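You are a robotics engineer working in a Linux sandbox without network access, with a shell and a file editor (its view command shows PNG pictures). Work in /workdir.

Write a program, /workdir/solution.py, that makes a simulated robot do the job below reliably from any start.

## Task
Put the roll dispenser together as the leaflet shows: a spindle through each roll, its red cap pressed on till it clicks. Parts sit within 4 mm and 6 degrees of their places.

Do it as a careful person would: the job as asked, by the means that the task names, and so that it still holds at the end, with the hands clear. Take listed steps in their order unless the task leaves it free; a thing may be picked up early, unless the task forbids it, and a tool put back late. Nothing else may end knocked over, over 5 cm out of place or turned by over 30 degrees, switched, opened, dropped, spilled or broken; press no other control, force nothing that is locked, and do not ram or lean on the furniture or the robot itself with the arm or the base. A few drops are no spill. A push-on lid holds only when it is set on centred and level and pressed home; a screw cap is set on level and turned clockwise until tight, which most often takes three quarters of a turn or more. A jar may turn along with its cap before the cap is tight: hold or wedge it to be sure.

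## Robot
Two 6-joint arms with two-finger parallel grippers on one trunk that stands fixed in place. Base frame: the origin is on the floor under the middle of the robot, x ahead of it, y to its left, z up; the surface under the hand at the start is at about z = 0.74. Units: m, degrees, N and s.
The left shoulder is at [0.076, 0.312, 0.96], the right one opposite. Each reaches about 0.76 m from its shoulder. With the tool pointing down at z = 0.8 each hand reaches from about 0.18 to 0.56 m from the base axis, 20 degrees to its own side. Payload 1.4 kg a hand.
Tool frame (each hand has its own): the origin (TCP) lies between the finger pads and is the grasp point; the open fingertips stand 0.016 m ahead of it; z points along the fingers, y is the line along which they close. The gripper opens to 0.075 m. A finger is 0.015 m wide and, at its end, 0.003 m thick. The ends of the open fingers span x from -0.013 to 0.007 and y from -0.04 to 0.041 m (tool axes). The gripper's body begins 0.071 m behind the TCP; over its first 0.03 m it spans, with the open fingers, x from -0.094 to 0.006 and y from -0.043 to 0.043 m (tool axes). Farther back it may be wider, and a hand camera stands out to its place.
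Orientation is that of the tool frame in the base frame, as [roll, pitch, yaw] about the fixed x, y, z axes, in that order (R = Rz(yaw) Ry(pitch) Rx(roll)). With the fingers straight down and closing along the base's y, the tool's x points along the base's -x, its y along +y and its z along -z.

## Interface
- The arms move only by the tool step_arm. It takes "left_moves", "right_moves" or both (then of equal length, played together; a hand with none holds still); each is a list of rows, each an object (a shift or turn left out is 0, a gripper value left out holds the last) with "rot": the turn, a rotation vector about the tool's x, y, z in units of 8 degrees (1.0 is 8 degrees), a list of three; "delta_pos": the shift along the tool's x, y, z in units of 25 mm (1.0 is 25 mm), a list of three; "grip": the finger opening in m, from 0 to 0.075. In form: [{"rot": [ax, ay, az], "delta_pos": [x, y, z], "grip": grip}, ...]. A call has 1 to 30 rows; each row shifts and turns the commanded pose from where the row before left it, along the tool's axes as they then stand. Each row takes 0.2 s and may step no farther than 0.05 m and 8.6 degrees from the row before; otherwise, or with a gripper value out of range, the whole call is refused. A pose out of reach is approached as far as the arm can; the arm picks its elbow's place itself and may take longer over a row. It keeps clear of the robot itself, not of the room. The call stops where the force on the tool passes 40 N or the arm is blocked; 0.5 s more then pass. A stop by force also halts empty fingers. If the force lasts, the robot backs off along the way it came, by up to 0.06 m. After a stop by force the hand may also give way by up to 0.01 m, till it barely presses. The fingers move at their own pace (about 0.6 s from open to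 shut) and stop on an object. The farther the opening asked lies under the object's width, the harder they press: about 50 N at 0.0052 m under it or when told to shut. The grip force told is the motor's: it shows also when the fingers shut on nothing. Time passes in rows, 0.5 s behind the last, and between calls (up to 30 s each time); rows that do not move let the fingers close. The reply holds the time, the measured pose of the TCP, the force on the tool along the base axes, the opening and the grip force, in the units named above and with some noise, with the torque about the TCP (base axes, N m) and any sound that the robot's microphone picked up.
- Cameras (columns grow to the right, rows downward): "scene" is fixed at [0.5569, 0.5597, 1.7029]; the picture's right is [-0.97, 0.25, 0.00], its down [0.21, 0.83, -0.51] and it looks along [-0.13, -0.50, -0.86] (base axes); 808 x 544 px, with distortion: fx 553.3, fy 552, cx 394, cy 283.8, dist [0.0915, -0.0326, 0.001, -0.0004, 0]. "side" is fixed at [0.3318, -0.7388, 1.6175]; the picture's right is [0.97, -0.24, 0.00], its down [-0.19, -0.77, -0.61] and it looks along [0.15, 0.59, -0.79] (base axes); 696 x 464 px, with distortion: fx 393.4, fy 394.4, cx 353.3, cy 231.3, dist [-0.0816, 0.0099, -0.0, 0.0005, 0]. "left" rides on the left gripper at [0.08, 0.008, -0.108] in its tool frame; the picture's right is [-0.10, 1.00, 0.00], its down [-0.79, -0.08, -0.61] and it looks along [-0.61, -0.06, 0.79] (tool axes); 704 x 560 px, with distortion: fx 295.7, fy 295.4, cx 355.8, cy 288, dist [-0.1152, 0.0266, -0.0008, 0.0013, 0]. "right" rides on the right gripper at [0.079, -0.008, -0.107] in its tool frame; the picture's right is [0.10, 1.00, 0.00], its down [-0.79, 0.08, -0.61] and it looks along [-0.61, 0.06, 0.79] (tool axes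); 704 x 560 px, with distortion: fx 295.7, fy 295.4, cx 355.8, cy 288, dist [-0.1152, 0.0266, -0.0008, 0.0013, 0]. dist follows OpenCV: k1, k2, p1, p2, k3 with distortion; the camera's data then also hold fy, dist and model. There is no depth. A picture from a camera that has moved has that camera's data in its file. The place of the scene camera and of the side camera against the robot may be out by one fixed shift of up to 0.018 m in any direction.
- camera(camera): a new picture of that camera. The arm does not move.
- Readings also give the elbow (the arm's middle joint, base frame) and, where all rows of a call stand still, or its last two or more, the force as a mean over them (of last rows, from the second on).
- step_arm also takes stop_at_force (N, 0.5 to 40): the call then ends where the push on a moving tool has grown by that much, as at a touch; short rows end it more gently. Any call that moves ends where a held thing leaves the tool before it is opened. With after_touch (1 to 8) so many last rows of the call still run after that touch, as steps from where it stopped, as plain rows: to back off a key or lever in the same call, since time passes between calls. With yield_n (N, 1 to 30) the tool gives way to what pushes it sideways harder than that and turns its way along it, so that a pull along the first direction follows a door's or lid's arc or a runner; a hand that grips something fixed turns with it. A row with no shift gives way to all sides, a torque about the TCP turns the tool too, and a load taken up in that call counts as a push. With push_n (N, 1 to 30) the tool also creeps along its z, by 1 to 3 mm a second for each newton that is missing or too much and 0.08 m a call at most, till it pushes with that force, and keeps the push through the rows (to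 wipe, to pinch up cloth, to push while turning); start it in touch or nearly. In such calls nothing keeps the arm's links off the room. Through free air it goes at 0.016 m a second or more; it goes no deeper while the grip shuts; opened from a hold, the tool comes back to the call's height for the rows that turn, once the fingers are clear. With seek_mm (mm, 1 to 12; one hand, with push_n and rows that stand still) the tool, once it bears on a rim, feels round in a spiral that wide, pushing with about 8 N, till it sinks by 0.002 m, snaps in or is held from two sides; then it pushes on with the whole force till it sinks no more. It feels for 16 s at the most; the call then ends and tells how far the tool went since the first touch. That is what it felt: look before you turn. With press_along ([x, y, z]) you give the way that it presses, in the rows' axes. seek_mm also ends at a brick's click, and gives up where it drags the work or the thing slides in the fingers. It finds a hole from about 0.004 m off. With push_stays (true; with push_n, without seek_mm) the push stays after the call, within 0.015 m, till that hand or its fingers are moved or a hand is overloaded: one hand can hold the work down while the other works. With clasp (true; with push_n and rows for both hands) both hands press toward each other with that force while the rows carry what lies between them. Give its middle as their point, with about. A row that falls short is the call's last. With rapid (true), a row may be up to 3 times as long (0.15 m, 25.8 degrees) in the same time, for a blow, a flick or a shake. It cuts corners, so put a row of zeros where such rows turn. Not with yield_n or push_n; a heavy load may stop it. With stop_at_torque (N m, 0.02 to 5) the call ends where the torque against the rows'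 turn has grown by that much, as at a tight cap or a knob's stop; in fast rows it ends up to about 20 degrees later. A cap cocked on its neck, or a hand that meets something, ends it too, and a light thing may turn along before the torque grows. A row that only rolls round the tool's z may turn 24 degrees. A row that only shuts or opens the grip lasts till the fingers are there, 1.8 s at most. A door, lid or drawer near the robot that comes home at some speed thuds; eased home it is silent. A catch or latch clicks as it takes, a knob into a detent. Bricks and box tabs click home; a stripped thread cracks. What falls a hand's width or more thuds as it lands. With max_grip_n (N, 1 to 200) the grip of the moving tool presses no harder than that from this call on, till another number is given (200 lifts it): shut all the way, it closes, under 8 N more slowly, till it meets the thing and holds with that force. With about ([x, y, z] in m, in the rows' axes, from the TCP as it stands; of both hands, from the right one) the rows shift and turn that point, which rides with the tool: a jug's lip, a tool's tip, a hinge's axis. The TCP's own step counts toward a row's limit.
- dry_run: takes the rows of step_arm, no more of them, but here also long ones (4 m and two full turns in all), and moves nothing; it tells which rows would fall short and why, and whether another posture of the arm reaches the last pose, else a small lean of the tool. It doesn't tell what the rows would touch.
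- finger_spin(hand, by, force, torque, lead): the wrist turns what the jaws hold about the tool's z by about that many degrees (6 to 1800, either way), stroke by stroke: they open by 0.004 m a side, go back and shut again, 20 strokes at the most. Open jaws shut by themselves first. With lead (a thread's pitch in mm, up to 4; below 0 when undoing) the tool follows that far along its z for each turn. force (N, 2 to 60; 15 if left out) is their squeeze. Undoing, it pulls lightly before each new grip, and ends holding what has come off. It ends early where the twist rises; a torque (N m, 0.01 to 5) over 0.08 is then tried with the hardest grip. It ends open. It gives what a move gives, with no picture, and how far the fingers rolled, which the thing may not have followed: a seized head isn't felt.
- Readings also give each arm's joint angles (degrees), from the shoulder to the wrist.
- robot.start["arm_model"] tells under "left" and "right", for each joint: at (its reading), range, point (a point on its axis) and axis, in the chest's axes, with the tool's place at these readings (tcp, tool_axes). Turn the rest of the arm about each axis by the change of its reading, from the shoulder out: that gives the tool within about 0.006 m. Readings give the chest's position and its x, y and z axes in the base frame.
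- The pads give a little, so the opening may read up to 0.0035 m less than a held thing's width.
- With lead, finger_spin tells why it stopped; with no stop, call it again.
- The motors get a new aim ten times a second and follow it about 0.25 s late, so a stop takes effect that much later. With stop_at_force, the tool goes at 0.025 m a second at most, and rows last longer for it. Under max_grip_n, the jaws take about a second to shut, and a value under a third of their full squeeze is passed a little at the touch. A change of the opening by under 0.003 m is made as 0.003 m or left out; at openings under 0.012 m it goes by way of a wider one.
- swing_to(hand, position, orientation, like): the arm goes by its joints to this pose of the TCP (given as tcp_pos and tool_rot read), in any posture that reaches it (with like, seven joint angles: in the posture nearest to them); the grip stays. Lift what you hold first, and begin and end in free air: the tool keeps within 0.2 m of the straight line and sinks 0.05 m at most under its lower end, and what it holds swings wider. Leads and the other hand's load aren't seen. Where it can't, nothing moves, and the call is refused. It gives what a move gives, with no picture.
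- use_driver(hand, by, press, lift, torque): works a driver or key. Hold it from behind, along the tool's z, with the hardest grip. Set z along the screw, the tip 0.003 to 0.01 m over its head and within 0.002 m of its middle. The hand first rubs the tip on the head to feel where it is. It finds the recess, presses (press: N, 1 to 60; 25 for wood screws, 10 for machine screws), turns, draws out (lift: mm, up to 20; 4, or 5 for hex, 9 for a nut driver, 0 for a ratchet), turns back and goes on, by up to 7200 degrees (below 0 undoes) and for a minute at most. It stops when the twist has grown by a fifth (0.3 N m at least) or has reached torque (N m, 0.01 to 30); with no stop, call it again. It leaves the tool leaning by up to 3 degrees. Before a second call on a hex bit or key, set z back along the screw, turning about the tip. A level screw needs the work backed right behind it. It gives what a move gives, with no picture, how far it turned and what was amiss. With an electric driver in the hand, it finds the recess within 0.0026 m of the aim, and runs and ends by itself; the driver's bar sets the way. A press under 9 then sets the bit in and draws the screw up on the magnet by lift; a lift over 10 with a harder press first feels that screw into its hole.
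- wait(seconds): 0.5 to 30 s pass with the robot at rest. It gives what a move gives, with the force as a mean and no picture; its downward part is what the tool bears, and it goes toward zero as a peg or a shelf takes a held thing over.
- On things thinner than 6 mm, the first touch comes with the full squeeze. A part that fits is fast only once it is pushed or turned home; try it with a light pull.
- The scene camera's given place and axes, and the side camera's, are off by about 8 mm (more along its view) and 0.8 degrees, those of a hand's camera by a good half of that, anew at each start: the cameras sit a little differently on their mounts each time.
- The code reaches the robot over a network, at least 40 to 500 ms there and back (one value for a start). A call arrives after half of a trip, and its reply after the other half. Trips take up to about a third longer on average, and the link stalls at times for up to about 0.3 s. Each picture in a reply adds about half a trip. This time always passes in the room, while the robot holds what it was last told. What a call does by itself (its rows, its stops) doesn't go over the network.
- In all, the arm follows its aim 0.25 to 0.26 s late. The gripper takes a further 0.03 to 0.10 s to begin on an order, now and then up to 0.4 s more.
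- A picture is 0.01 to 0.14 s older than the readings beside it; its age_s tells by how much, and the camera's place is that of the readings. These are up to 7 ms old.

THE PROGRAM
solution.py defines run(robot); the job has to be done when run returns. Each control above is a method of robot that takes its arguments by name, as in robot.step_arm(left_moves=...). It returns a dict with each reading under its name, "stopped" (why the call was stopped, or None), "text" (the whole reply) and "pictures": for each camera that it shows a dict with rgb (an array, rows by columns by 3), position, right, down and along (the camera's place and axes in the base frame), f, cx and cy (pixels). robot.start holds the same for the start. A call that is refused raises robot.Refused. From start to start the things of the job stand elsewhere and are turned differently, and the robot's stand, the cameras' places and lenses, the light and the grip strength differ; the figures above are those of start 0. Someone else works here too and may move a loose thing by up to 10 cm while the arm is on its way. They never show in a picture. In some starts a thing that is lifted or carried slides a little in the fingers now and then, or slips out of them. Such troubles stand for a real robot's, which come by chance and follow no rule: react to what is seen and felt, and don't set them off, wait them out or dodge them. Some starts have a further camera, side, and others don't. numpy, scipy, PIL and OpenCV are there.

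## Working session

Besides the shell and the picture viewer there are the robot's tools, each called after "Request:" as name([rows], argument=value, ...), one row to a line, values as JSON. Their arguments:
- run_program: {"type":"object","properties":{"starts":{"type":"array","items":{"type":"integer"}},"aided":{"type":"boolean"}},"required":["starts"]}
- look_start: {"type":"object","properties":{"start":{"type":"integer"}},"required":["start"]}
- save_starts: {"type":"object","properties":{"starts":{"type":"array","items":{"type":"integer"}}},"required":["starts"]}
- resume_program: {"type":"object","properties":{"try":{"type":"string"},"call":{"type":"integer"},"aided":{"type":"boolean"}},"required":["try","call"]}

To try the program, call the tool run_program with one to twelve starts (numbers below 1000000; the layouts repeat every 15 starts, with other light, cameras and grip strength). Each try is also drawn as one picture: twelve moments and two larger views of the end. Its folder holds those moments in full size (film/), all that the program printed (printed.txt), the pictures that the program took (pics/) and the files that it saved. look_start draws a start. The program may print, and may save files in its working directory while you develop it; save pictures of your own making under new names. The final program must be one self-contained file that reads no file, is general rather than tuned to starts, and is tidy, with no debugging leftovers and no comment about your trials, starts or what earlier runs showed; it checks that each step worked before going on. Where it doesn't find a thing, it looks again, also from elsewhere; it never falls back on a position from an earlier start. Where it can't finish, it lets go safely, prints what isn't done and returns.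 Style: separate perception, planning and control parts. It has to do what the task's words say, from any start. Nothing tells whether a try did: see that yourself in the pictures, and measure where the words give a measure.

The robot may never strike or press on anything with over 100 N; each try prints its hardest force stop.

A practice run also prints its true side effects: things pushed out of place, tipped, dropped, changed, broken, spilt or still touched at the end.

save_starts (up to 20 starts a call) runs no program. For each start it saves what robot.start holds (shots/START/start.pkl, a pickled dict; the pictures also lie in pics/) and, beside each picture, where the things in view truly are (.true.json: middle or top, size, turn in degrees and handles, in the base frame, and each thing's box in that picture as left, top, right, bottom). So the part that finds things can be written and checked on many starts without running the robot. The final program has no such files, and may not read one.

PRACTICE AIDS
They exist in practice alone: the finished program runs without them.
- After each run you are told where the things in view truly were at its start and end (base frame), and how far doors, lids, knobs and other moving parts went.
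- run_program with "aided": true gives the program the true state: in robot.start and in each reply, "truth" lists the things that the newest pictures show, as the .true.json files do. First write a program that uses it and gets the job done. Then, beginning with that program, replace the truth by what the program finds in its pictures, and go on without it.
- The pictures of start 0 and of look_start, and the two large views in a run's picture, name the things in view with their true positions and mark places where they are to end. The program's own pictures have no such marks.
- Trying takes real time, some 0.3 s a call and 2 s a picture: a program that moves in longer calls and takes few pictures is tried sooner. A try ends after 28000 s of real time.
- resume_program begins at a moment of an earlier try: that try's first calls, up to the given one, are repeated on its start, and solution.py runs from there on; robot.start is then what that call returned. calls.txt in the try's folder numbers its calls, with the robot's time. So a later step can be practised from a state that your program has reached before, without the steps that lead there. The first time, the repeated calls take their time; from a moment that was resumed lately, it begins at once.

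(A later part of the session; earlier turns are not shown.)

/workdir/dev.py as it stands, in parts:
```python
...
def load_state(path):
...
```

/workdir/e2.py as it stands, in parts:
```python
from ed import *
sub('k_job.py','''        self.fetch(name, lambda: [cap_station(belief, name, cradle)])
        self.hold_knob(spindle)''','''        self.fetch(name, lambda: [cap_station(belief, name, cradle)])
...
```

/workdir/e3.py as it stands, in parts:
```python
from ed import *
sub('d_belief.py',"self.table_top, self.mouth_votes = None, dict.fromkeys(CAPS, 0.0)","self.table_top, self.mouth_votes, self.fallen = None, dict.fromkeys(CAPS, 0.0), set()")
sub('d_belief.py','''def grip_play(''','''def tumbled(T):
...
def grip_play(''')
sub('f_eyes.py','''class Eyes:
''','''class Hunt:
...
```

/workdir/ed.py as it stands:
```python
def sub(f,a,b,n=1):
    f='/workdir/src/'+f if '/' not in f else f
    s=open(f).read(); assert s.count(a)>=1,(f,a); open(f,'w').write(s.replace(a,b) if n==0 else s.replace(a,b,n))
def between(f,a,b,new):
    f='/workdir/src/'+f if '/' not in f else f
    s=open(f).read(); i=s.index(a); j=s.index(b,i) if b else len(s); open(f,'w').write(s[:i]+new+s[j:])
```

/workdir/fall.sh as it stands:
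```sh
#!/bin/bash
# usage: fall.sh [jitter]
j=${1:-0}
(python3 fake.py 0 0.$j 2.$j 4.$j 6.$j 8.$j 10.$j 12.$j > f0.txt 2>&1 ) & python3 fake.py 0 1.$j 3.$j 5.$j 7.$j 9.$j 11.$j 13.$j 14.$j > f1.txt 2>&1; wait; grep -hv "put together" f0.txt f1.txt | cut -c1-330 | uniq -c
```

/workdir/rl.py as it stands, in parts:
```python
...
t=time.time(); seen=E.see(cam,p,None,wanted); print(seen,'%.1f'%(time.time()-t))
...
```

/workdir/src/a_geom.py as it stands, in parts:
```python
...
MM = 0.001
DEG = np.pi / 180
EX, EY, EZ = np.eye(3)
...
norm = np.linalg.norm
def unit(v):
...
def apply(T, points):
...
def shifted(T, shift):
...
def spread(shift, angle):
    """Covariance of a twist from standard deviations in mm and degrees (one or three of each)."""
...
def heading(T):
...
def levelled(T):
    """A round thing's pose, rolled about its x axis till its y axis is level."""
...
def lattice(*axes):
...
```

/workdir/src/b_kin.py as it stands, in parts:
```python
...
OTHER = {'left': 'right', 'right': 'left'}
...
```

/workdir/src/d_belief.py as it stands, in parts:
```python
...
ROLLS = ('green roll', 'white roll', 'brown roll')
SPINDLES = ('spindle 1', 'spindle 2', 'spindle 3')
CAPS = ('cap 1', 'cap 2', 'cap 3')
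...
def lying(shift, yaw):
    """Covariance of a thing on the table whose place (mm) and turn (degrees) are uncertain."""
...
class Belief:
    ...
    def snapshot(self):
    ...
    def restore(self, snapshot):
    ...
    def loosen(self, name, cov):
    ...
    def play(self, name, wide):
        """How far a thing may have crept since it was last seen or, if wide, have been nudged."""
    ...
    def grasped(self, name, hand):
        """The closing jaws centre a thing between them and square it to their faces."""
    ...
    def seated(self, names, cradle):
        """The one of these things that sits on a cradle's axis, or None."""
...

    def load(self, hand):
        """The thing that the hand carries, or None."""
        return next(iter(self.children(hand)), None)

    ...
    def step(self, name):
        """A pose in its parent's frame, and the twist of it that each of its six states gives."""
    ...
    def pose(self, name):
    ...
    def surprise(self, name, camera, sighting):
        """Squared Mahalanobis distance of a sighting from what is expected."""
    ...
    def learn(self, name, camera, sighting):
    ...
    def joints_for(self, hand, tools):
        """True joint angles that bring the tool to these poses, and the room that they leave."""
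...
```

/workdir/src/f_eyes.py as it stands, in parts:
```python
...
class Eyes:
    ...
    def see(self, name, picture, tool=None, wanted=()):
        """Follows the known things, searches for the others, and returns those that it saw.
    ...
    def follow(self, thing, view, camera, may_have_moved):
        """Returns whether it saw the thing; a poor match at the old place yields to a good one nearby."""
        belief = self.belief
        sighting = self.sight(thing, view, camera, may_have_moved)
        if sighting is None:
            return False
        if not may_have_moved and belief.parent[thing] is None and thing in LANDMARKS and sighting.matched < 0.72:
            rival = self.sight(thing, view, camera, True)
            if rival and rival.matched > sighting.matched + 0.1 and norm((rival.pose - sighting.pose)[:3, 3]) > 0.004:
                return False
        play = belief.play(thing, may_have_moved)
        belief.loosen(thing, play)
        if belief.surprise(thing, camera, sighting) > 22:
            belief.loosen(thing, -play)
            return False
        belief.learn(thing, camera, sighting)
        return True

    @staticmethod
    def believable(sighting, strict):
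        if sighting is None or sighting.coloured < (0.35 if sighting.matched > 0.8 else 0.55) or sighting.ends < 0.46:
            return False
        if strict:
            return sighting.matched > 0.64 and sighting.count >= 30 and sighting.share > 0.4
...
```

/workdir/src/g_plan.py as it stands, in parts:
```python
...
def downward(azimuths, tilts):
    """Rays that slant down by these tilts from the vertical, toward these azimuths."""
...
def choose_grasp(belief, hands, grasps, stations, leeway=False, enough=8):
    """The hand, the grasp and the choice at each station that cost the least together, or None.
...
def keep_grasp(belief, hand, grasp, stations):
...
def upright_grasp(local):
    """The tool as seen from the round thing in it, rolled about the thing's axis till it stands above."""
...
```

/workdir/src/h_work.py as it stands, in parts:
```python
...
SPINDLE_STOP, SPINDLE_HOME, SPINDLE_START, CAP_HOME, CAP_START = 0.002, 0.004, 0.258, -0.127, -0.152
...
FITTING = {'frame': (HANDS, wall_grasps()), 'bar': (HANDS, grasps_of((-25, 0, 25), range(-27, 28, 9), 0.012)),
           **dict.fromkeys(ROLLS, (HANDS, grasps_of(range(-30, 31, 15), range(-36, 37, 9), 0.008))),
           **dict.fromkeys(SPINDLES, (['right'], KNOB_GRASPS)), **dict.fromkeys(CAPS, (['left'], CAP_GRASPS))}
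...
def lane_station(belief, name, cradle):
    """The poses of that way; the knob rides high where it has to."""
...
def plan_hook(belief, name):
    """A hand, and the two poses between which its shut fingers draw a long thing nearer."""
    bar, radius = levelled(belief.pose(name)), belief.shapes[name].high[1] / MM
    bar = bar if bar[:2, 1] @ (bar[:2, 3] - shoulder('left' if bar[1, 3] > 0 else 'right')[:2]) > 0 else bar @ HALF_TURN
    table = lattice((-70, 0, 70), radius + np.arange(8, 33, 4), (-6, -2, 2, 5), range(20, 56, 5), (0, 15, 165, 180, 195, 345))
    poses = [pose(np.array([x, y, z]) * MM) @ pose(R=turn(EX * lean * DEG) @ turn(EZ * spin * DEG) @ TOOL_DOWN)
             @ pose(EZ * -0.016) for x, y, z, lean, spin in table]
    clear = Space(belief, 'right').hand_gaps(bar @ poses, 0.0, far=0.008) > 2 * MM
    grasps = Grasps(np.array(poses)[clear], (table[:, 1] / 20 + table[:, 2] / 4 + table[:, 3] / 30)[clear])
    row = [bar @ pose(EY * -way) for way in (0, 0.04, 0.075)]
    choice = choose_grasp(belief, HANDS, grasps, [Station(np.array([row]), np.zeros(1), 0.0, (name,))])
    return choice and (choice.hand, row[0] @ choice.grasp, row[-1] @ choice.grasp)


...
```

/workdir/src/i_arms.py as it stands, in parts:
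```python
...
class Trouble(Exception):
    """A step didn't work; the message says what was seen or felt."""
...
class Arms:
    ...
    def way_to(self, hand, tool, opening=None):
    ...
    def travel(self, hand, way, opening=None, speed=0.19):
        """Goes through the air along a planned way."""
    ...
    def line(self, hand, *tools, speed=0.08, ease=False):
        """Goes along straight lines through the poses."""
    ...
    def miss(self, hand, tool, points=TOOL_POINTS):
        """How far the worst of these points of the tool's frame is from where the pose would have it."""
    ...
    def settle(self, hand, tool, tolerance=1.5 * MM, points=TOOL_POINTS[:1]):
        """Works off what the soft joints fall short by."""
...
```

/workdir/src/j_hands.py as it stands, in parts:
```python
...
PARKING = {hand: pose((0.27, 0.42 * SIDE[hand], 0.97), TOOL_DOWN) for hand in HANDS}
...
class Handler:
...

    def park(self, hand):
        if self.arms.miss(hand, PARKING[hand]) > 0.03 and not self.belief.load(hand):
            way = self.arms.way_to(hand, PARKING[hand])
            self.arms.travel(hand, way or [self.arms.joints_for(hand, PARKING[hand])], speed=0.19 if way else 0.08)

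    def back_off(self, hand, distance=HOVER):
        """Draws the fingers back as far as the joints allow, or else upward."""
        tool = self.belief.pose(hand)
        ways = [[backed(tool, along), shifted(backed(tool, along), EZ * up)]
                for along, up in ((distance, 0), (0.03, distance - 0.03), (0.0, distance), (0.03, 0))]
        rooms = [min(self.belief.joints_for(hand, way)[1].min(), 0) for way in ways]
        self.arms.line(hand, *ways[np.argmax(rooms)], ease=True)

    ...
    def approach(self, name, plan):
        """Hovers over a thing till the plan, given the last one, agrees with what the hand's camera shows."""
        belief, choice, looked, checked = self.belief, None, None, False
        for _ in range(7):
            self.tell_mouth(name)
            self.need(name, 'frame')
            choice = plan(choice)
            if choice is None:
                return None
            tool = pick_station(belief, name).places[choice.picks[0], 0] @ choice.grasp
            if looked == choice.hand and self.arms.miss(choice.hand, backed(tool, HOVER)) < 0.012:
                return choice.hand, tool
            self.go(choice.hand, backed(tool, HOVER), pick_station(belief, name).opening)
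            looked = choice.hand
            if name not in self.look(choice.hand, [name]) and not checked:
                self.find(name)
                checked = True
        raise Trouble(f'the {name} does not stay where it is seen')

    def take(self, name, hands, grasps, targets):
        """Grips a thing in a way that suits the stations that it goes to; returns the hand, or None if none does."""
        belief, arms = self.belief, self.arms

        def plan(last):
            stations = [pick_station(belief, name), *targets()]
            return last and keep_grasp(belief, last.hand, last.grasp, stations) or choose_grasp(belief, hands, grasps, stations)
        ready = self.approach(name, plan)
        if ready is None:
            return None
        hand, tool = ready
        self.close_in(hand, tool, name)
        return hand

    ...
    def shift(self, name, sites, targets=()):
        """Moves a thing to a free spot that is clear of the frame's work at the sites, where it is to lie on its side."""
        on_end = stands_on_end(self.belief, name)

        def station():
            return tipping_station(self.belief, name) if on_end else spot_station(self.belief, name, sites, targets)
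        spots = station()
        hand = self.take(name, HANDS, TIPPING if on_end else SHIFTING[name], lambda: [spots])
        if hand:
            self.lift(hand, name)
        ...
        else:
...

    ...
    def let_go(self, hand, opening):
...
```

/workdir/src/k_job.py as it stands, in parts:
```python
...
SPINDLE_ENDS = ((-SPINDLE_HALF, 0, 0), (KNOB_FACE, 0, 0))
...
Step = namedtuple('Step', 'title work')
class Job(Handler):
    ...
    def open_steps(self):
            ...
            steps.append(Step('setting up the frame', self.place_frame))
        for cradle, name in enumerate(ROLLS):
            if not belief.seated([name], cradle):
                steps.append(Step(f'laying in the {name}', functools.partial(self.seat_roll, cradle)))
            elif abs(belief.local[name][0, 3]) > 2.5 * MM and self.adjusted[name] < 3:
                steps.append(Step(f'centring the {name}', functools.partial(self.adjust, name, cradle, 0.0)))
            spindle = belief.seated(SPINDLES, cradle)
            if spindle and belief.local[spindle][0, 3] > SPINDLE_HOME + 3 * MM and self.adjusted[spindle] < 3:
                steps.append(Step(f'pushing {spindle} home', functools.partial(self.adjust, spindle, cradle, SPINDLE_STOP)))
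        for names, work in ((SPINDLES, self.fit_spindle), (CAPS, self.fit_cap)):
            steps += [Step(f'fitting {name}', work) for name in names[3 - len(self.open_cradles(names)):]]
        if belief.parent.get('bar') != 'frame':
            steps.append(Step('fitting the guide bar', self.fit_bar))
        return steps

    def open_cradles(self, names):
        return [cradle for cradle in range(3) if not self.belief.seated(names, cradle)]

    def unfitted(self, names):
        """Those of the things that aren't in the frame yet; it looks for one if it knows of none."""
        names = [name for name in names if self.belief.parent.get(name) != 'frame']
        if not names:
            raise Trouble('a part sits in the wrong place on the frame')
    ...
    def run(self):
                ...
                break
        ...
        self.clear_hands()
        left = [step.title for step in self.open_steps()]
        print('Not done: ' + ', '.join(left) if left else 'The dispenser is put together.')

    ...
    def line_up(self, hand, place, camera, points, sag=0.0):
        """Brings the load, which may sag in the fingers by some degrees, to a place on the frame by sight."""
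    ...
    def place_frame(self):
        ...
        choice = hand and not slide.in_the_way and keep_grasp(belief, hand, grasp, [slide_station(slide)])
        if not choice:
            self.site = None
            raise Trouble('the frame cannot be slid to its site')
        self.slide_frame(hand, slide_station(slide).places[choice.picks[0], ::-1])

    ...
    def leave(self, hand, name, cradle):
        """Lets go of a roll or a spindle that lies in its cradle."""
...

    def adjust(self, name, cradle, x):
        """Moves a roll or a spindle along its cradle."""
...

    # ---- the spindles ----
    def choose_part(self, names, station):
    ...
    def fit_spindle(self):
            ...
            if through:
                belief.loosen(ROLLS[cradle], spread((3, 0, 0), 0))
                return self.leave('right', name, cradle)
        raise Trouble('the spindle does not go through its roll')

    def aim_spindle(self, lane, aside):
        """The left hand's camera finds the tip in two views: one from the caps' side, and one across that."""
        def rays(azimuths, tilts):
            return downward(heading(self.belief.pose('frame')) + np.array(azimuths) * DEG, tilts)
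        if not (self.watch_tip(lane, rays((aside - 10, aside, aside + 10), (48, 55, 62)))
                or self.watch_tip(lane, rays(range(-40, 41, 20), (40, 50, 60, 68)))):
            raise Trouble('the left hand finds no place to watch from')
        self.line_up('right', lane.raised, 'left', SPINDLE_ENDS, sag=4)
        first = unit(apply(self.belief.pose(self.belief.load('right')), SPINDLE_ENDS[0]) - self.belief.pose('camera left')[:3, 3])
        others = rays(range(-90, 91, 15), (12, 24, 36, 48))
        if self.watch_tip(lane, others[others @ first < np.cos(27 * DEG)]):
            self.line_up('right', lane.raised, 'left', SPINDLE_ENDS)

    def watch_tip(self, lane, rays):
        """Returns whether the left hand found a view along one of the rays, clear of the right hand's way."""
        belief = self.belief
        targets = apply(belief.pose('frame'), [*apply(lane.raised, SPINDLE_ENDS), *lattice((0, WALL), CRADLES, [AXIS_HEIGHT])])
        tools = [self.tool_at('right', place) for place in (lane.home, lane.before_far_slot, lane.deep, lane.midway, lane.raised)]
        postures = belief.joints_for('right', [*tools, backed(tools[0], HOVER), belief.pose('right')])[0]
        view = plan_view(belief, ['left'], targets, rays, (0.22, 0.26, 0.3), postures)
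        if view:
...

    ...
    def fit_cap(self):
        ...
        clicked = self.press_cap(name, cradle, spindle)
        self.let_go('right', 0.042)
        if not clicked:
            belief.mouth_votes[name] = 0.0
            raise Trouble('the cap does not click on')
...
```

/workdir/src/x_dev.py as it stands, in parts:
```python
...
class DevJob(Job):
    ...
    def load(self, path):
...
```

```bash
cd /workdir && grep -n -B12 -A10 "TROUBLE" runs/018_start64/trace.txt | cut -c1-190; sed -n 190,231p runs/018_start61/trace.txt | cut -c1-200
```

```text
193-  185 t346 enter>slide>line R n4 at[ 447 -497  792] F[ 2 -1 -1] w26.8 lead[0 0 0 0 0 0] push0 on frame [80.2 16.3 33.4] [324.   16.9  45. ]  
194-  186 t348 <genexpr>>slide>line R n4 at[ 448 -455  791] F[ 3 -1 -2] w26.8 lead[0 0 0 0 1 1] push0 on frame [37.9 16.1 33.7] [281.7  16.   43.9]  
195-  187 t350 <genexpr>>slide>line R n6 at[ 450 -397  788] F[ 0 -1 -1] w26.8 lead[0 0 0 0 1 0] push0 on frame [-20.7  15.3  36.5] [223.2  15.7  41.4]  
196-  188 t352 <genexpr>>slide>line R n6 at[ 454 -326  786] F[ 4 -1 -3] w26.8 lead[0 0 0 1 1 0] push0 on frame [-91.5  15.4  39.4] [152.5  15.5  39.3]  
197-  189 t353 push_home>slide>line R n4 at[ 455 -308  786] F[ 1 -1 -1] w26.8 lead[0 0 0 0 2 0] push0 on frame [-109.7   15.5   40.4] [134.3  16.2  39.5]  
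198-  190 t355 push_home>slide>line R n3 at[ 455 -297  783] F[ 1 -1 -1] w26.8 lead[0 0 0 0 2 0] push0 on frame [-120.6   16.    41.8] [123.4  15.4  37. ]  
199-  191 t356 push_home>slide>line R n3 at[ 456 -287  784] F[-2 -4  0] w26.8 lead[0 0 0 0 1 0] push0 on frame [-130.6   15.9   37.2] [113.4  15.7  37.1]  
200-  192 t357 leave>let_go>grip R n1 at[ 456 -282  784] F[-2  0  0] w41.8 lead[0 0 0 0 1 0] push0   
201-  193 t359 let_go>back_off>line R n5 at[ 456 -278  847] F[ 0  1 -2] w41.8 lead[0 0 0 0 0 0] push0   
202-194 LOOK right by confirm 1.9s frame:-2,0,0/0 rest:0,-1,0/0 green:-1,1,-1/1 white:-2,1,0/0 brown:-2,0,0/1 bar:0,-2,0/0 s1:-2,0,1/0 s2:-2,0,0/0 s3:2,-3,-3/0
203-==== adjust('white roll', 1, 0.0) after call 194 t359
204-  195 t364 go>park>travel L n30 at[ 354 -253  926] F[ 1 -2  0] w75.0 lead[0 0 0 0 0 0] push0   
205:TROUBLE Crowded('the left hand was kept short') ['attempt', 'method', 'adjust', 'take', 'approach', 'go', 'park', 'travel']
206-  196 t365 attempt>empty_hand>exert L n1 at[ 354 -253  926] F[ 1 -3  0] w75.0 lead[0 0 0 0 0 0] push0   
207-  197 t366 attempt>empty_hand>exert R n1 at[ 458 -278  848] F[ 0  0 -1] w41.8 lead[0 0 0 0 0 0] push0   
208-  198 t369 attempt>park>travel L n27 at[ 353 -252  927] F[ 1 -4  0] w75.0 lead[0 0 0 0 0 0] push0   
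209:TROUBLE Crowded('the left hand was kept short') ['attempt', 'park', 'travel']
210-  199 t376 attempt>park>travel R n25 at[ 272 -420  971] F[ 2 -1  0] w41.8 lead[0 0 1 0 1 1] push0   
211-200 LOOK scene by take_stock 1.8s frame:-1,0,1/0 rest:0,-1,0/0 green:-1,1,-1/0 white:-1,1,0/0 brown:-2,1,0/1 bar:0,-2,0/0 s1:-1,1,1/0 s2:-1,1,0/0 s3:2,-1,-2/0
212-201 LOOK side by take_stock 1.7s frame:-1,0,1/0 rest:0,-1,0/0 green:-1,1,-1/0 white:-1,1,0/0 brown:-2,1,0/1 bar:0,-2,0/0 s1:-1,1,1/0 s2:-1,1,0/0 s3:2,-1,-2/0
213-==== adjust('white roll', 1, 0.0) after call 201 t376
214-  202 t386 go>park>travel L n25 at[271 422 974] F[ 0  0 -1] w75.0 lead[0 0 1 0 0 1] push0   
215-  203 t389 approach>go>travel R n11 at[ 462 -156  853] F[-4 -1 -1] w52.8 lead[ 0  0  1 -1  0  1] push0   
216-204 LOOK right by approach 1.8s frame:-1,0,1/0 green:-1,1,-1/0 white:-1,1,0/0 brown:-2,1,0/1
217-  205 t392 take>close_in>line R n3 at[ 462 -156  814] F[0 0 1] w52.8 lead[ 0 -1  1 -1  0  0] push0   
218-  206 t394 take>close_in>line R n3 at[ 461 -156  784] F[-1  0  1] w52.8 lead[ 0  0  1 -1  0  0] push0   
219-  207 t395 take>close_in>grip R n1 at[ 462 -156  781] F[3 1 3] w43.7 lead[0 0 1 0 0 0] push0   
==== fit_spindle() after call 178 t389
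  179 t394 approach>go>travel R n11 at[ 406 -205  817] F[ 3  0 -1] w44.8 lead[0 0 0 0 0 0] push0   
180 LOOK right by approach 2.1s frame:0,1,0/0 rest:0,0,0/0 green:1,0,-1/0 white:0,-2,0/0 brown:1,1,0/0 bar:1,-1,0/0 s1:0,1,0/0 s2:1,2,0/180
  181 t399 take>close_in>line R n3 at[ 384 -195  789] F[ 2  0 -1] w44.8 lead[ 0  0 -1  1  0  0] push0   
  182 t400 take>close_in>line R n3 at[ 372 -183  768] F[0 0 2] w44.8 lead[0 0 0 0 0 0] push0   
  183 t401 close_in>settle>line R n1 at[ 371 -182  767] F[0 0 2] w44.8 lead[ 0  0  0 -1  0 -1] push0   
  184 t403 take>close_in>grip R n1 at[ 370 -183  765] F[-2  0  1] w26.8 lead[0 0 0 0 0 0] push0   
  185 t405 fetch>lift>line R n5 at[ 372 -183  822] F[ 0  0 -2] w26.8 lead[0 0 0 1 0 0] push0   
  186 t408 watch_tip>go>travel L n9 at[578 331 904] F[-4 -2  0] w74.8 lead[0 0 0 1 0 0] push0   
  187 t412 line_up>go>travel R n11 at[423 -96 822] F[-2  0  0] w26.8 lead[ 0  0  0 -1  0  0] push0 on frame [128.1  71.1  74.2] [372.1  71.9  78.7]  
188 LOOK left by line_up 2.4s frame:0,0,0/0 rest:0,0,0/0 green:1,-1,-1/0 white:0,-1,0/0 brown:0,1,0/0 bar:1,-1,0/0 s1:4,2,-2/-177
  189 t416 settle_load>settle>line R n1 at[427 -94 827] F[ 0  0 -2] w26.8 lead[ 0  0  0  0  0 -1] push0 on frame [124.4  77.   79. ] [368.4  77.3  78.3]  
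  190 t417 settle_load>settle>line R n1 at[425 -94 829] F[-1 -1 -1] w26.8 lead[0 0 0 0 0 0] push0 on frame [124.9  76.   80.1] [368.9  75.7  80.3]  
  191 t421 watch_tip>go>travel L n11 at[413 239 963] F[2 1 0] w74.8 lead[0 0 0 0 0 0] push0   
192 LOOK left by line_up 1.9s frame:0,1,0/0 green:1,0,-1/0 white:1,0,0/0 brown:0,1,0/0 s1:-3,-4,3/-175 s2:1,0,0/180 s3:0,0,1/0 c1:1,2,0/0
  193 t424 go>settle>line R n1 at[428 -87 824] F[-2 -3  0] w26.8 lead[0 0 0 0 0 0] push0 on frame [125.6  74.   79.1] [369.6  74.3  79.9]  
  194 t426 go>settle>line R n1 at[430 -86 825] F[-3 -1  0] w26.8 lead[ 0  0  0 -1  0  0] push0 on frame [123.8  75.7  80.3] [367.8  75.8  80.7]  
  195 t427 go>settle>line R n1 at[430 -87 823] F[0 0 0] w26.8 lead[ 0  0  0 -1  0  0] push0 on frame [124.8  77.4  79.2] [368.8  76.9  79.6]  
196 LOOK left by line_up 1.7s frame:0,0,0/0 green:1,0,-1/0 white:1,0,0/0 brown:1,1,-1/0 s1:-5,-3,4/-174 s2:1,0,0/180 s3:0,0,1/0 c1:1,2,0/0
  197 t430 settle_load>settle>line R n1 at[429 -87 822] F[0 0 1] w26.8 lead[0 0 0 0 0 0] push0 on frame [124.6  74.1  78.7] [368.6  75.2  78.7]  
  198 t431 settle_load>settle>line R n1 at[429 -88 822] F[0 0 0] w26.8 lead[ 0  0 -1  0  0  0] push0 on frame [125.5  76.3  78.7] [369.5  75.9  78.6]  
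  199 t433 enter>slide>line R n4 at[430 -89 790] F[-1  1  0] w26.8 lead[ 0  0 -1  0  0  0] push0 on frame [126.1  76.8  46.2] [370.1  76.4  46.7]  
  200 t434 settle_load>settle>line R n1 at[430 -88 787] F[ 0  0 -1] w26.8 lead[ 0  0  0 -1  0  0] push0 on frame [125.2  76.2  41.3] [369.1  76.2  43.9]  
  201 t436 settle_load>settle>line R n1 at[429 -88 787] F[ 1  0 -1] w26.8 lead[ 0  0  0 -1  0  0] push0 on frame [125.7  75.9  41.5] [369.6  75.6  43.2]  
  202 t437 settle_load>settle>line R n1 at[431 -87 788] F[ 3  2 -1] w26.8 lead[ 0  0  0 -1  0  0] push0 on frame [124.1  77.7  45. ] [368.1  77.2  44.9]  
  203 t439 enter>slide>line R n4 at[430 -78 785] F[-4 -6  2] w26.8 lead[ 0  0 -1 -2  1  0] push0 on frame [116.1  77.6  33.4] [359.9  73.6  40.8]  
  204 t440 fit_spindle>draw_out>line R n4 at[427 -90 821] F[ 1  1 -2] w26.8 lead[0 0 0 0 0 0] push0 on frame [127.8  74.9  75. ] [371.8  74.4  77.2]  
TROUBLE Trouble('the spindle 1 cannot be brought there as it is held') ['attempt', 'method', 'fit_spindle', 'route_on_frame', 'route']
  205 t442 attempt>empty_hand>exert L n1 at[411 239 962] F[0 0 0] w74.8 lead[0 0 0 0 0 0] push0   
  206 t443 attempt>empty_hand>exert R n1 at[427 -90 821] F[ 0  0 -3] w26.8 lead[0 0 0 0 0 0] push0 on frame [127.7  75.   75.1] [371.7  74.5  77.3]  
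  207 t445 lay_down>go>travel R n3 at[ 490 -170  809] F[-4  0  0] w26.8 lead[ 0  0 -1  0  1  0] push0   
208 LOOK right by lay_down 1.9s frame:0,0,0/0 rest:0,0,0/0 brown:1,1,0/0 bar:1,-1,0/0 s2:1,0,0/180 s3:0,0,0/0 c3:0,2,0/0
  209 t449 empty_hand>lay_down>line R n3 at[ 486 -169  770] F[0 0 0] w26.8 lead[ 0  1 -1  0  1  0] push0   
  210 t451 empty_hand>lay_down>line R n2 at[ 491 -166  758] F[-1  0  3] w26.8 lead[0 1 0 0 0 0] push0   
  211 t453 lay_down>let_go>grip R n1 at[ 491 -166  758] F[0 0 0] w43.6 lead[0 1 0 0 0 0] push0   
  212 t455 let_go>back_off>line R n5 at[ 476 -195  814] F[ 2  1 -2] w43.6 lead[0 0 0 0 0 0] push0   
213 LOOK right by lay_down 1.5s frame:-1,-1,0/0 rest:-1,-1,0/0 bar:-1,-3,0/0 s1:0,-3,-1/-175 s3:0,-2,1/0 c3:1,1,0/0
  214 t459 attempt>park>travel L n8 at[268 419 968] F[-2  0 -1] w74.8 lead[ 0  1 -1  0  0  0] push0   
  215 t462 attempt>park>travel R n10 at[ 269 -420  970] F[ 1 -1  0] w43.6 lead[0 0 0 0 0 0] push0   
216 LOOK scene by take_stock 1.4s frame:-1,-1,0/0 rest:(343,-32,740/-58) green:0,-1,-1/0 white:0,-1,-1/0 brown:0,0,0/0 bar:-1,-3,0/0 s1:1,-3,-1/-175 s2:1,0,0/180 s3:0,-1,0/0 c1:1,1,0/0
217 LOOK side by take_stock 1.5s frame:0,-1,0/0 rest:(343,-32,740/-58) green:1,-2,0/0 white:0,-1,0/0 brown:0,0,0/0 bar:-1,-3,0/0 s1:0,-2,-1/-175 s2:1,-1,0/179 s3:0,-2,1/0 c1:2,1,0/0 c2:1,1,0/0 c3:1,0,
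==== fit_spindle() after call 217 t462
```

```bash
cd /workdir && cat > t53.py <<'EOF'
exec(open('dev.py').read())
for k in (188,192,196,208):
    B,E=load_state(f'runs/018_start61/pre{k}.pkl')
    n='spindle 1'; L=B.local[n]; print(k,L[:3,3]/MM,L[:3,0], 'tip in tool',apply(L,SPINDLE_ENDS[0])/MM)
    for sq in (0,1):
        if sq: B.grasped(n,'right')
        c=keep_grasp(B,'right',upright_grasp(B.local[n]),[lane_station(B,n,0)]); print('   ',sq,c and c.cost)
EOF
python3 t53.py; cat rl.py | head -30
```

```text
188 [-108.75    0.     75.99] [ 0.84 -0.   -0.55] tip in tool [-220.06    0.    148.78]
    0 1.531649882150795
    1 1.5316498821508167
192 [-108.29   -0.31   77.03] [ 0.86  0.   -0.52] tip in tool [-222.02   -0.53  146.  ]
    0 1.3698130925356817
    1 1.385359205948089
196 [-104.32    2.19   68.3 ] [ 0.86 -0.02 -0.52] tip in tool [-218.18    4.53  137.  ]
    0 None
    1 None
208 [-105.91    4.04   67.13] [ 0.86 -0.03 -0.51] tip in tool [-220.43    8.08  134.64]
    0 None
    1 None
# replay a look: rl.py run call [who] ; draws before/after
from dev import *
run,call=sys.argv[1],int(sys.argv[2]); who=sys.argv[3].split(',') if len(sys.argv)>3 else True
d=glob.glob(f'runs/{run}*')[0]
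def entry(d,call):
    f=open(d+'/log.pkl','rb')
    for k in range(call+1): e=pickle.load(f)
    return e
name,kw,r=entry(d,call); cam=kw['camera']; p=r['pictures'][cam]
B,E=load_state(f'{d}/pre{call}.pkl'); wanted=pickle.load(open(f'{d}/pre{call}.pkl','rb'))[-1]
chatty(E,who)
t=time.time(); seen=E.see(cam,p,None,wanted); print(seen,'%.1f'%(time.time()-t))
for n in B.children('frame'): print(n,B.local[n][:3,3]/MM)
cv2.imwrite('v/a.png',drawn(B,E,cam,p,z=float(os.environ.get('Z',1.6))))
```

```bash
cd /workdir && python3 rl.py 018_start61 192 "spindle 1" | cut -c1-200
```

```text
    spindle 1 left sd5.1 107 m0.46 c0.86 e14 sh0.51 surp 16.4 [469.92  33.46 822.17] -108
    spindle 1 left sd19.2 96 m0.93 c0.83 e84 sh0.44 surp 37.3 [449.95  32.58 837.88] -102
{'leaflet', 'brown roll', 'spindle 3', 'white roll', 'spindle 1', 'green roll', 'frame', 'spindle 2', 'cap 1'} 1.8
green roll [ 1.68 77.31 35.49]
white roll [ 1.27 16.86 35.55]
brown roll [ -0.79 -45.    35.43]
spindle 2 [ 4.44 16.04 36.14]
spindle 3 [  4.3  -43.73  36.59]
```

View /workdir/v/a.png

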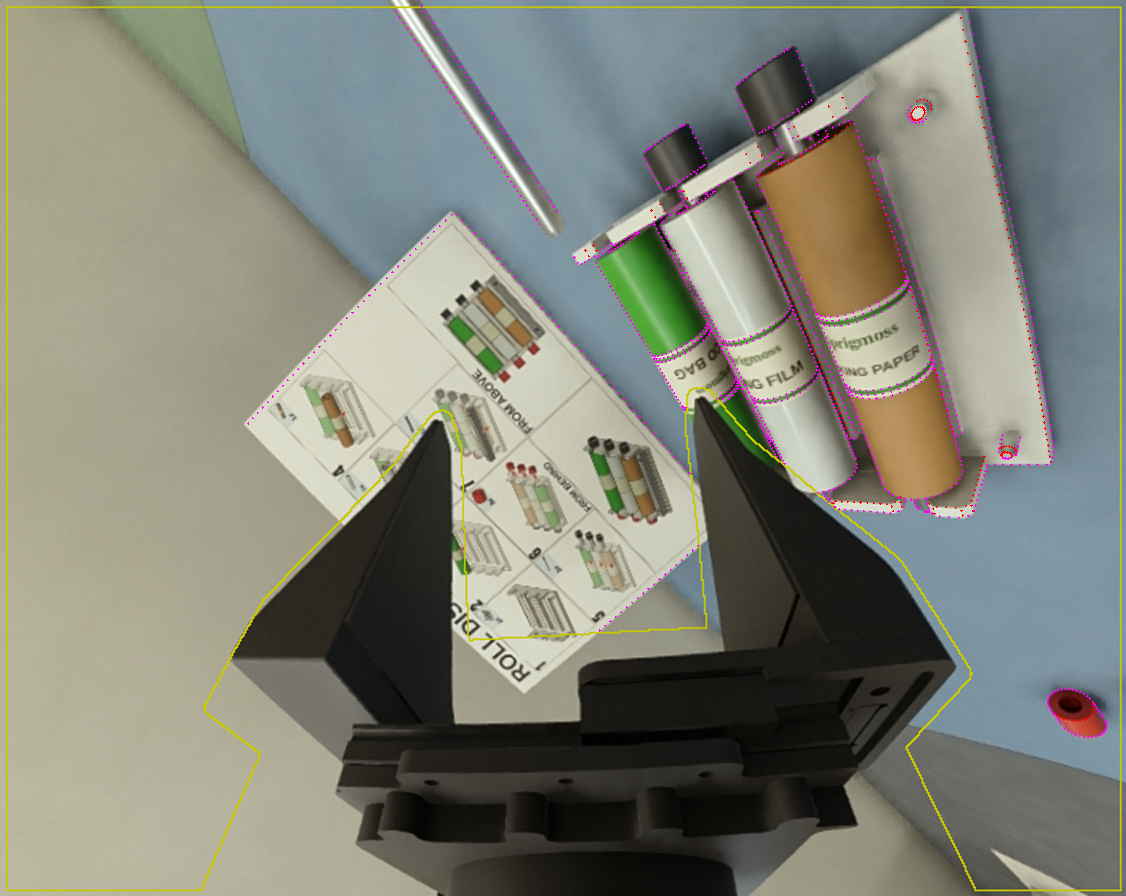

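```bash
cd /workdir && python3 rl.py 018_start61 196 "spindle 1" | cut -c1-200 | head -3; python3 rl.py 018_start61 188 "spindle 1" | cut -c1-200 | head -3; python3 - <<'EOF'
import pickle
f=open('/workdir/runs/018_start61/log.pkl','rb')
for k in range(210):
    n,kw,r=pickle.load(f)
    if n=='camera' and k in (180,188,192,196,208):
        print(k,[ (t['centre'],t['yaw'],t.get('size'),[kk for kk in t if kk not in('name','centre','yaw','size','box')]) for t in r['truth'] if t['name']=='spindle'])
EOF
```

```text
    spindle 1 left sd4.7 102 m0.93 c0.86 e90 sh0.46 surp 6.9 [456.79  38.32 830.87] -103
{'spindle 3', 'brown roll', 'spindle 2', 'leaflet', 'green roll', 'white roll', 'spindle 1', 'cap 1', 'frame'} 1.1
green roll [ 1.46 77.36 35.47]
    spindle 1 left sd11.3 197 m0.92 c0.97 e172 sh0.90 surp 6.6 [462.92  22.74 808.82] -108
{'brown roll', 'green roll', 'frame', 'leaflet', 'white roll', 'spindle 1', 'bar', 'rest'} 1.6
green roll [ 2.45 77.28 35.47]
180 [([0.299, -0.072, 0.761], 32.0, [0.028, 0.028, 0.266], ['tilt', 'foot_top_z']), ([0.488, 0.291, 0.776], 162.0, [0.028, 0.028, 0.266], ['tilt', 'foot_top_z']), ([0.432, 0.31, 0.776], -18.0, [0.028, 0.028, 0.266], ['tilt', 'foot_top_z'])]
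188 [([0.461, 0.028, 0.816], 160.0, [0.028, 0.028, 0.266], ['tilt', 'foot_top_z']), ([0.488, 0.291, 0.776], 162.0, [0.028, 0.028, 0.266], ['tilt', 'foot_top_z']), ([0.432, 0.31, 0.776], -18.0, [0.028, 0.028, 0.266], ['tilt', 'foot_top_z'])]
192 [([0.466, 0.029, 0.822], 158.0, [0.028, 0.028, 0.266], ['tilt', 'foot_top_z']), ([0.488, 0.291, 0.776], 162.0, [0.028, 0.028, 0.266], ['tilt', 'foot_top_z']), ([0.432, 0.31, 0.776], -18.0, [0.028, 0.028, 0.266], ['tilt', 'foot_top_z'])]
196 [([0.473, 0.036, 0.816], 157.0, [0.028, 0.028, 0.266], ['tilt', 'foot_top_z']), ([0.488, 0.291, 0.776], 162.0, [0.028, 0.028, 0.266], ['tilt', 'foot_top_z']), ([0.432, 0.31, 0.776], -18.0, [0.028, 0.028, 0.266], ['tilt', 'foot_top_z'])]
208 [([0.557, -0.058, 0.799], 134.0, [0.028, 0.028, 0.266], ['tilt', 'foot_top_z']), ([0.488, 0.291, 0.776], 162.0, [0.028, 0.028, 0.266], ['tilt', 'foot_top_z']), ([0.432, 0.31, 0.776], -18.0, [0.028, 0.028, 0.266], ['tilt', 'foot_top_z'])]
```

View /workdir/v/a.png

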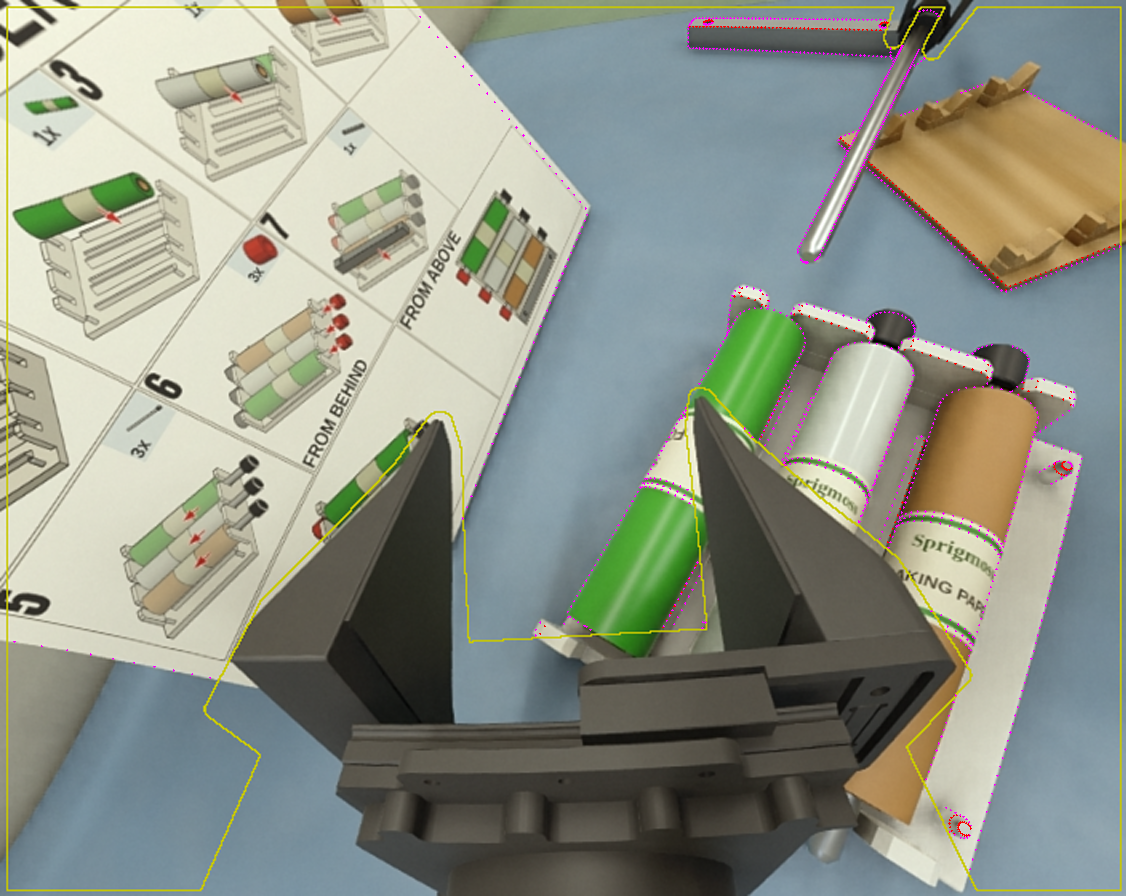

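```bash
cd /workdir && cat > t54.py <<'EOF'
exec(open('dev.py').read())
import re
for d in sorted(glob.glob('runs/01[68]_*')):
    L=open(d+'/trace.txt').read().split('\n'); out=[]
    looks=[(int(l.split()[0]),l) for l in L if ' LOOK ' in l]
    for (k,l),(k2,l2) in zip(looks,looks[1:]):
        if 'left by line_up' in l:
            b=pickle.load(open(f'{d}/pre{k}.pkl','rb'))[0]; b2=pickle.load(open(f'{d}/pre{k2}.pkl','rb'))[0]
            n=[s for s in SPINDLES if b['parent'].get(s)=='right']
            if not n: continue
            n=n[0]
            if b2['parent'].get(n)!='right':
                f=open(d+'/log.pkl','rb')
                for _ in range(k+1): e=pickle.load(f)
                B,E=load_state(f'{d}/pre{k}.pkl'); E.see('left',e[2]['pictures']['left'],None,['frame']); T2=B.local[n]
            else: T2=b2['local'][n]
            out.append('%d:%.1f'%(k,norm(apply(T2,SPINDLE_ENDS[0])-apply(b['local'][n],SPINDLE_ENDS[0]))/MM))
    print(d,*out,flush=True)
EOF
python3 t54.py
```

```text
runs/016_start45
runs/016_start47
runs/016_start51
runs/016_start52
runs/016_start54
runs/016_start58
runs/018_start61 119:3.3 123:4.9 159:1.6 162:5.2 188:3.4 192:11.0 196:4.8 229:0.4 236:2.1
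runs/018_start64 125:1.9 128:4.5 154:6.4 158:4.9 169:2.3 176:3.1 220:5.0 224:1.4
runs/018_start67 108:1.6 113:1.6 152:1.0 155:0.9 199:4.5 203:1.5
runs/018_start68 125:3.7 127:1.5 132:1.8 161:2.4 164:1.7 190:1.4
runs/018_start69 92:2.4 95:0.7 97:1.9 135:1.4 138:1.9 168:2.1 170:1.4 174:3.9
runs/018_start73 106:4.6 112:4.1 143:6.1 151:1.2 177:2.2 181:1.3
```

```bash
cd /workdir && cat > e4.py <<'EOF'
from ed import *
# 2: more views where two disagree
between('k_job.py','    def aim_spindle(self, lane, aside):','    def watch_tip(','''    def aim_spindle(self, lane, aside):
        """The left hand's camera finds the tip from the caps' side, then across its last view, till two views agree."""
        belief, name = self.belief, self.belief.load('right')

        def rays(azimuths, tilts):
            return downward(heading(belief.pose('frame')) + np.array(azimuths) * DEG, tilts)
        if not (self.watch_tip(lane, rays((aside - 10, aside, aside + 10), (48, 55, 62)))
                or self.watch_tip(lane, rays(range(-40, 41, 20), (40, 50, 60, 68)))):
            raise Trouble('the left hand finds no place to watch from')
        self.line_up('right', lane.raised, 'left', SPINDLE_ENDS, sag=4)
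        for _ in range(3):
            tip = apply(belief.local[name], SPINDLE_ENDS[0])
            last = unit(apply(belief.pose('right'), tip) - belief.pose('camera left')[:3, 3])
            others = rays(range(-90, 91, 15), (12, 24, 36, 48))
            if self.watch_tip(lane, others[others @ last < np.cos(27 * DEG)]):
                self.line_up('right', lane.raised, 'left', SPINDLE_ENDS)
            if norm(apply(belief.local[name], SPINDLE_ENDS[0]) - tip) < 6 * MM:
                break

''')
# 1: the frame may give way; rolls lie between its walls
sub('k_job.py','''                belief.loosen(ROLLS[cradle], spread((3, 0, 0), 0))
''','''                belief.loosen(ROLLS[cradle], spread((3, 0, 0), 0))
                belief.loosen('frame', lying(2, 0.7))
''')
sub('k_job.py','''        self.let_go('right', 0.042)
        if not clicked:''','''        self.let_go('right', 0.042)
        belief.loosen('frame', lying(6, 2))
        if not clicked:''')
sub('f_eyes.py','''        play = belief.play(thing, may_have_moved)
        belief.loosen(thing, play)
        if belief.surprise(thing, camera, sighting) > 22:
            belief.loosen(thing, -play)
            return False
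        belief.learn(thing, camera, sighting)
        return True
''','''        play = belief.play(thing, may_have_moved)
        belief.loosen(thing, play)
        if belief.surprise(thing, camera, sighting) > 22:
            belief.loosen(thing, -play)
            return False
        before = belief.snapshot()
        belief.learn(thing, camera, sighting)
        if belief.is_in_a_wall(thing):
            belief.restore(before)
            belief.loosen('frame', belief.play('frame', True))
            belief.learn(thing, camera, sighting)
        return True
''')
sub('d_belief.py','''    def load(self, hand):''','''    def is_in_a_wall(self, name):
        """A roll has little play along its cradle: where it seems to have gone farther, the frame has moved."""
        return name in ROLLS and self.parent[name] == 'frame' and abs(self.local[name][0, 3]) > 6.5 * MM

    def load(self, hand):''')
between('k_job.py','        for cradle, name in enumerate(ROLLS):\n            if not belief.seated([name]','    def open_cradles','''        for cradle, name in enumerate(ROLLS):
            if not belief.seated([name], cradle):
                steps.append(Step(f'laying in the {name}', functools.partial(self.seat_roll, cradle)))
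            steps += [self.adjustment(part, cradle) for part in self.off_place(cradle, 2.5 * MM) if self.adjusted[part] < 3]
        for names, work in ((SPINDLES, self.fit_spindle), (CAPS, self.fit_cap)):
            steps += [Step(f'fitting {name}', work) for name in names[3 - len(self.open_cradles(names)):]]
        if belief.parent.get('bar') != 'frame':
            steps.append(Step('fitting the guide bar', self.fit_bar))
        return steps + [self.adjustment(part, cradle) for cradle in range(3) for part in self.off_place(cradle, 3.2 * MM)]

    def off_place(self, cradle, limit):
        """The roll or the spindle of a cradle, where it lies farther than this from its place along the axis."""
        belief = self.belief
        roll, spindle = belief.seated([ROLLS[cradle]], cradle), belief.seated(SPINDLES, cradle)
        return ([roll] * bool(roll and abs(belief.local[roll][0, 3]) > limit)
                + [spindle] * bool(spindle and belief.local[spindle][0, 3] > SPINDLE_HOME + max(limit, 3 * MM)))

    def adjustment(self, name, cradle):
        return Step(f'bringing the {name} to its place', functools.partial(self.adjust, name, cradle))

''')
between('k_job.py','    def adjust(self, name, cradle, x):','    # ---- the spindles','''    def adjust(self, name, cradle):
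        """Moves a roll or a spindle along its cradle."""
        belief = self.belief
        self.adjusted[name] += 1
        hand = self.take(name, *FITTING[name], lambda: [])
        if hand:
            way = belief.pose('frame')[:3, 0] * ((0.0 if name in ROLLS else SPINDLE_STOP) - belief.local[name][0, 3])
            belief.grasped(name, hand)
            tool = shifted(belief.pose(hand), way + EZ * 0.5 * MM)
            self.arms.line(hand, tool, speed=0.02)
            self.arms.settle(hand, tool, 1 * MM if name in ROLLS else 2 * MM)
            self.leave(hand, name, cradle)
        if name in self.off_place(cradle, 3.2 * MM):
            raise Trouble(f'the {name} is not at its place yet')

''')
sub('k_job.py',"""        left = [step.title for step in self.open_steps()]""","""        left = dict.fromkeys(step.title for step in self.open_steps())""")
# 3: parking
between('j_hands.py','    def park(self, hand):','    def back_off','''    def park(self, hand, other_first=False):
        """Takes an empty hand out of the way; where the other arm hems it in, that one goes first."""
        if other_first:
            self.retire(OTHER[hand])
        try:
            self.retire(hand)
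        except Crowded:
            if other_first:
                raise
            self.park(hand, other_first=True)

    def retire(self, hand):
        if self.arms.miss(hand, PARKING[hand]) > 0.03 and not self.belief.load(hand):
            way = self.arms.way_to(hand, PARKING[hand])
            self.arms.travel(hand, way or [self.arms.joints_for(hand, PARKING[hand])], speed=0.19 if way else 0.08)

''')
between('j_hands.py','    def park(self, hand, other_first=False):','    def retire','''    def park(self, hand):
        """Takes an empty hand out of the way; where the other arm hems it in, that one goes first."""
        try:
            self.retire(hand)
        except Crowded:
            self.retire(OTHER[hand])
            self.retire(hand)

''')
# 4: hook and narrow grasps
sub('h_work.py','''    bar, radius = levelled(belief.pose(name)), belief.shapes[name].high[1] / MM
''','''    bar, (half, radius, _) = levelled(belief.pose(name)), belief.shapes[name].high / MM
''')
sub('h_work.py','''    table = lattice((-70, 0, 70), radius''','''    alongs = (-70, 0, 70) if half > 70 else [0]
    table = lattice(alongs, radius''')
sub('h_work.py','draw a long thing nearer','draw a thing nearer')
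sub('j_hands.py','''    def take(self, name, hands, grasps, targets):''','''    def take(self, name, hands, grasps, targets, leeway=False):''')
sub('j_hands.py','''            return last and keep_grasp(belief, last.hand, last.grasp, stations) or choose_grasp(belief, hands, grasps, stations)''',
'''            kept = last and keep_grasp(belief, last.hand, last.grasp, stations)
            return kept or choose_grasp(belief, hands, grasps, stations) or leeway and choose_grasp(belief, hands, grasps, stations, True)''')
sub('j_hands.py','''            if choice is None:
                return None
            tool = pick''','''            if not choice:
                return None
            tool = pick''')
sub('j_hands.py','''SHIFTING[name], lambda: [spots])''','''SHIFTING[name], lambda: [spots], leeway=True)''')
EOF
python3 e4.py && grep -n "adjust" src/*.py && cat src/k_job.py | sed -n 20,60p
```

```text
src/k_job.py:19:        self.site, self.adjusted = None, dict.fromkeys(ROLLS + SPINDLES, 0)
src/k_job.py:30:            steps += [self.adjustment(part, cradle) for part in self.off_place(cradle, 2.5 * MM) if self.adjusted[part] < 3]
src/k_job.py:35:        return steps + [self.adjustment(part, cradle) for cradle in range(3) for part in self.off_place(cradle, 3.2 * MM)]
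src/k_job.py:44:    def adjustment(self, name, cradle):
src/k_job.py:45:        return Step(f'bringing the {name} to its place', functools.partial(self.adjust, name, cradle))
src/k_job.py:248:    def adjust(self, name, cradle):
src/k_job.py:251:        self.adjusted[name] += 1
src/x_dev.py:94:for _name in ('look_for_fallen', 'place_frame', 'seat_roll', 'adjust', 'fit_spindle', 'fit_cap', 'fit_bar', 'inspect'):

    def open_steps(self):
        belief = self.belief
        lost = [name for name in ('frame', *belief.fallen) if not belief.knows(name)]
        steps = [Step(f'finding the {name}', functools.partial(self.find, name)) for name in lost]
        if not self.frame_is_placed():
            steps.append(Step('setting up the frame', self.place_frame))
        for cradle, name in enumerate(ROLLS):
            if not belief.seated([name], cradle):
                steps.append(Step(f'laying in the {name}', functools.partial(self.seat_roll, cradle)))
            steps += [self.adjustment(part, cradle) for part in self.off_place(cradle, 2.5 * MM) if self.adjusted[part] < 3]
        for names, work in ((SPINDLES, self.fit_spindle), (CAPS, self.fit_cap)):
            steps += [Step(f'fitting {name}', work) for name in names[3 - len(self.open_cradles(names)):]]
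        if belief.parent.get('bar') != 'frame':
            steps.append(Step('fitting the guide bar', self.fit_bar))
        return steps + [self.adjustment(part, cradle) for cradle in range(3) for part in self.off_place(cradle, 3.2 * MM)]

    def off_place(self, cradle, limit):
        """The roll or the spindle of a cradle, where it lies farther than this from its place along the axis."""
        belief = self.belief
        roll, spindle = belief.seated([ROLLS[cradle]], cradle), belief.seated(SPINDLES, cradle)
        return ([roll] * bool(roll and abs(belief.local[roll][0, 3]) > limit)
                + [spindle] * bool(spindle and belief.local[spindle][0, 3] > SPINDLE_HOME + max(limit, 3 * MM)))

    def adjustment(self, name, cradle):
        return Step(f'bringing the {name} to its place', functools.partial(self.adjust, name, cradle))

    def open_cradles(self, names):
        return [cradle for cradle in range(3) if not self.belief.seated(names, cradle)]

    def unfitted(self, names):
        """Those of the things that aren't in the frame yet; it looks for one if it knows of none."""
        names = [name for name in names if self.belief.parent.get(name) != 'frame']
        if not names:
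            raise Trouble('a part sits in the wrong place on the frame')
        if not any(map(self.belief.knows, names)):
            self.find(names[0])
        return [name for name in names if self.belief.knows(name)]

    def run(self):
        failures, checked = Counter(), False
```

```bash
cd /workdir && time ./fall.sh 0
```

```text
      1 == 0: t 517 calls 263 pics 51 compute 21 (worst 11.6) real~24 min frame [395.  40.] -84 takes 15 
      1 == 2: t 485 calls 249 pics 48 compute 14 (worst 8.2) real~23 min frame [365.  40.] -84 takes 14 {('fit_bar', 'bar', 'frame'): -0.9}
      1 == 4: t 544 calls 276 pics 54 compute 19 (worst 8.3) real~26 min frame [ 455. -160.] -96 takes 16 
      1 == 6: t 514 calls 259 pics 51 compute 20 (worst 8.5) real~24 min frame [365. 240.] -72 takes 15 {('fit_bar', 'bar', 'frame'): -0.9}
      1 == 8: t 604 calls 298 pics 59 compute 30 (worst 12.1) real~28 min frame [425. 340.] -108 takes 18 {('fit_cap', 'left', 'spindle 2'): -1.0}
      1 == 10: t 607 calls 298 pics 60 compute 23 (worst 7.0) real~28 min frame [365. 340.] -96 takes 18 
      1 == 12: t 481 calls 249 pics 48 compute 18 (worst 8.3) real~23 min frame [380.  60.] -72 takes 14 
      1 == 1: t 562 calls 283 pics 57 compute 17 (worst 6.1) real~26 min frame [440. 300.] -108 takes 17 
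      1 == 3: t 528 calls 269 pics 53 compute 16 (worst 6.5) real~25 min frame [350. 120.] -84 takes 15 {('hook', 'right', 'bar'): -1.2, ('fit_bar', 'bar', 'frame'): -0.9}
      1 == 5: t 545 calls 273 pics 53 compute 28 (worst 15.3) real~26 min frame [ 350. -180.] -78 takes 16 
      1 == 7: t 512 calls 261 pics 51 compute 19 (worst 7.9) real~24 min frame [410. 100.] -66 takes 15 
      1 == 9: t 504 calls 258 pics 51 compute 19 (worst 8.4) real~24 min frame [380. 100.] -102 takes 15 
      1 == 11: t 578 calls 287 pics 57 compute 29 (worst 13.2) real~27 min frame [ 365. -220.] -114 takes 17 {('shift', 'right', 'table'): -0.2}
      1 == 13: t 475 calls 247 pics 48 compute 17 (worst 7.6) real~23 min frame [425. 100.] -78 takes 14 {('fit_bar', 'bar', 'frame'): -0.1}
      1 == 14: t 618 calls 306 pics 60 compute 27 (worst 10.7) real~29 min frame [ 470. -140.] -96 takes 18 {('fit_bar', 'bar', 'frame'): -0.7}
real	3m34.783s
user	5m56.279s
sys	0m18.792s
```

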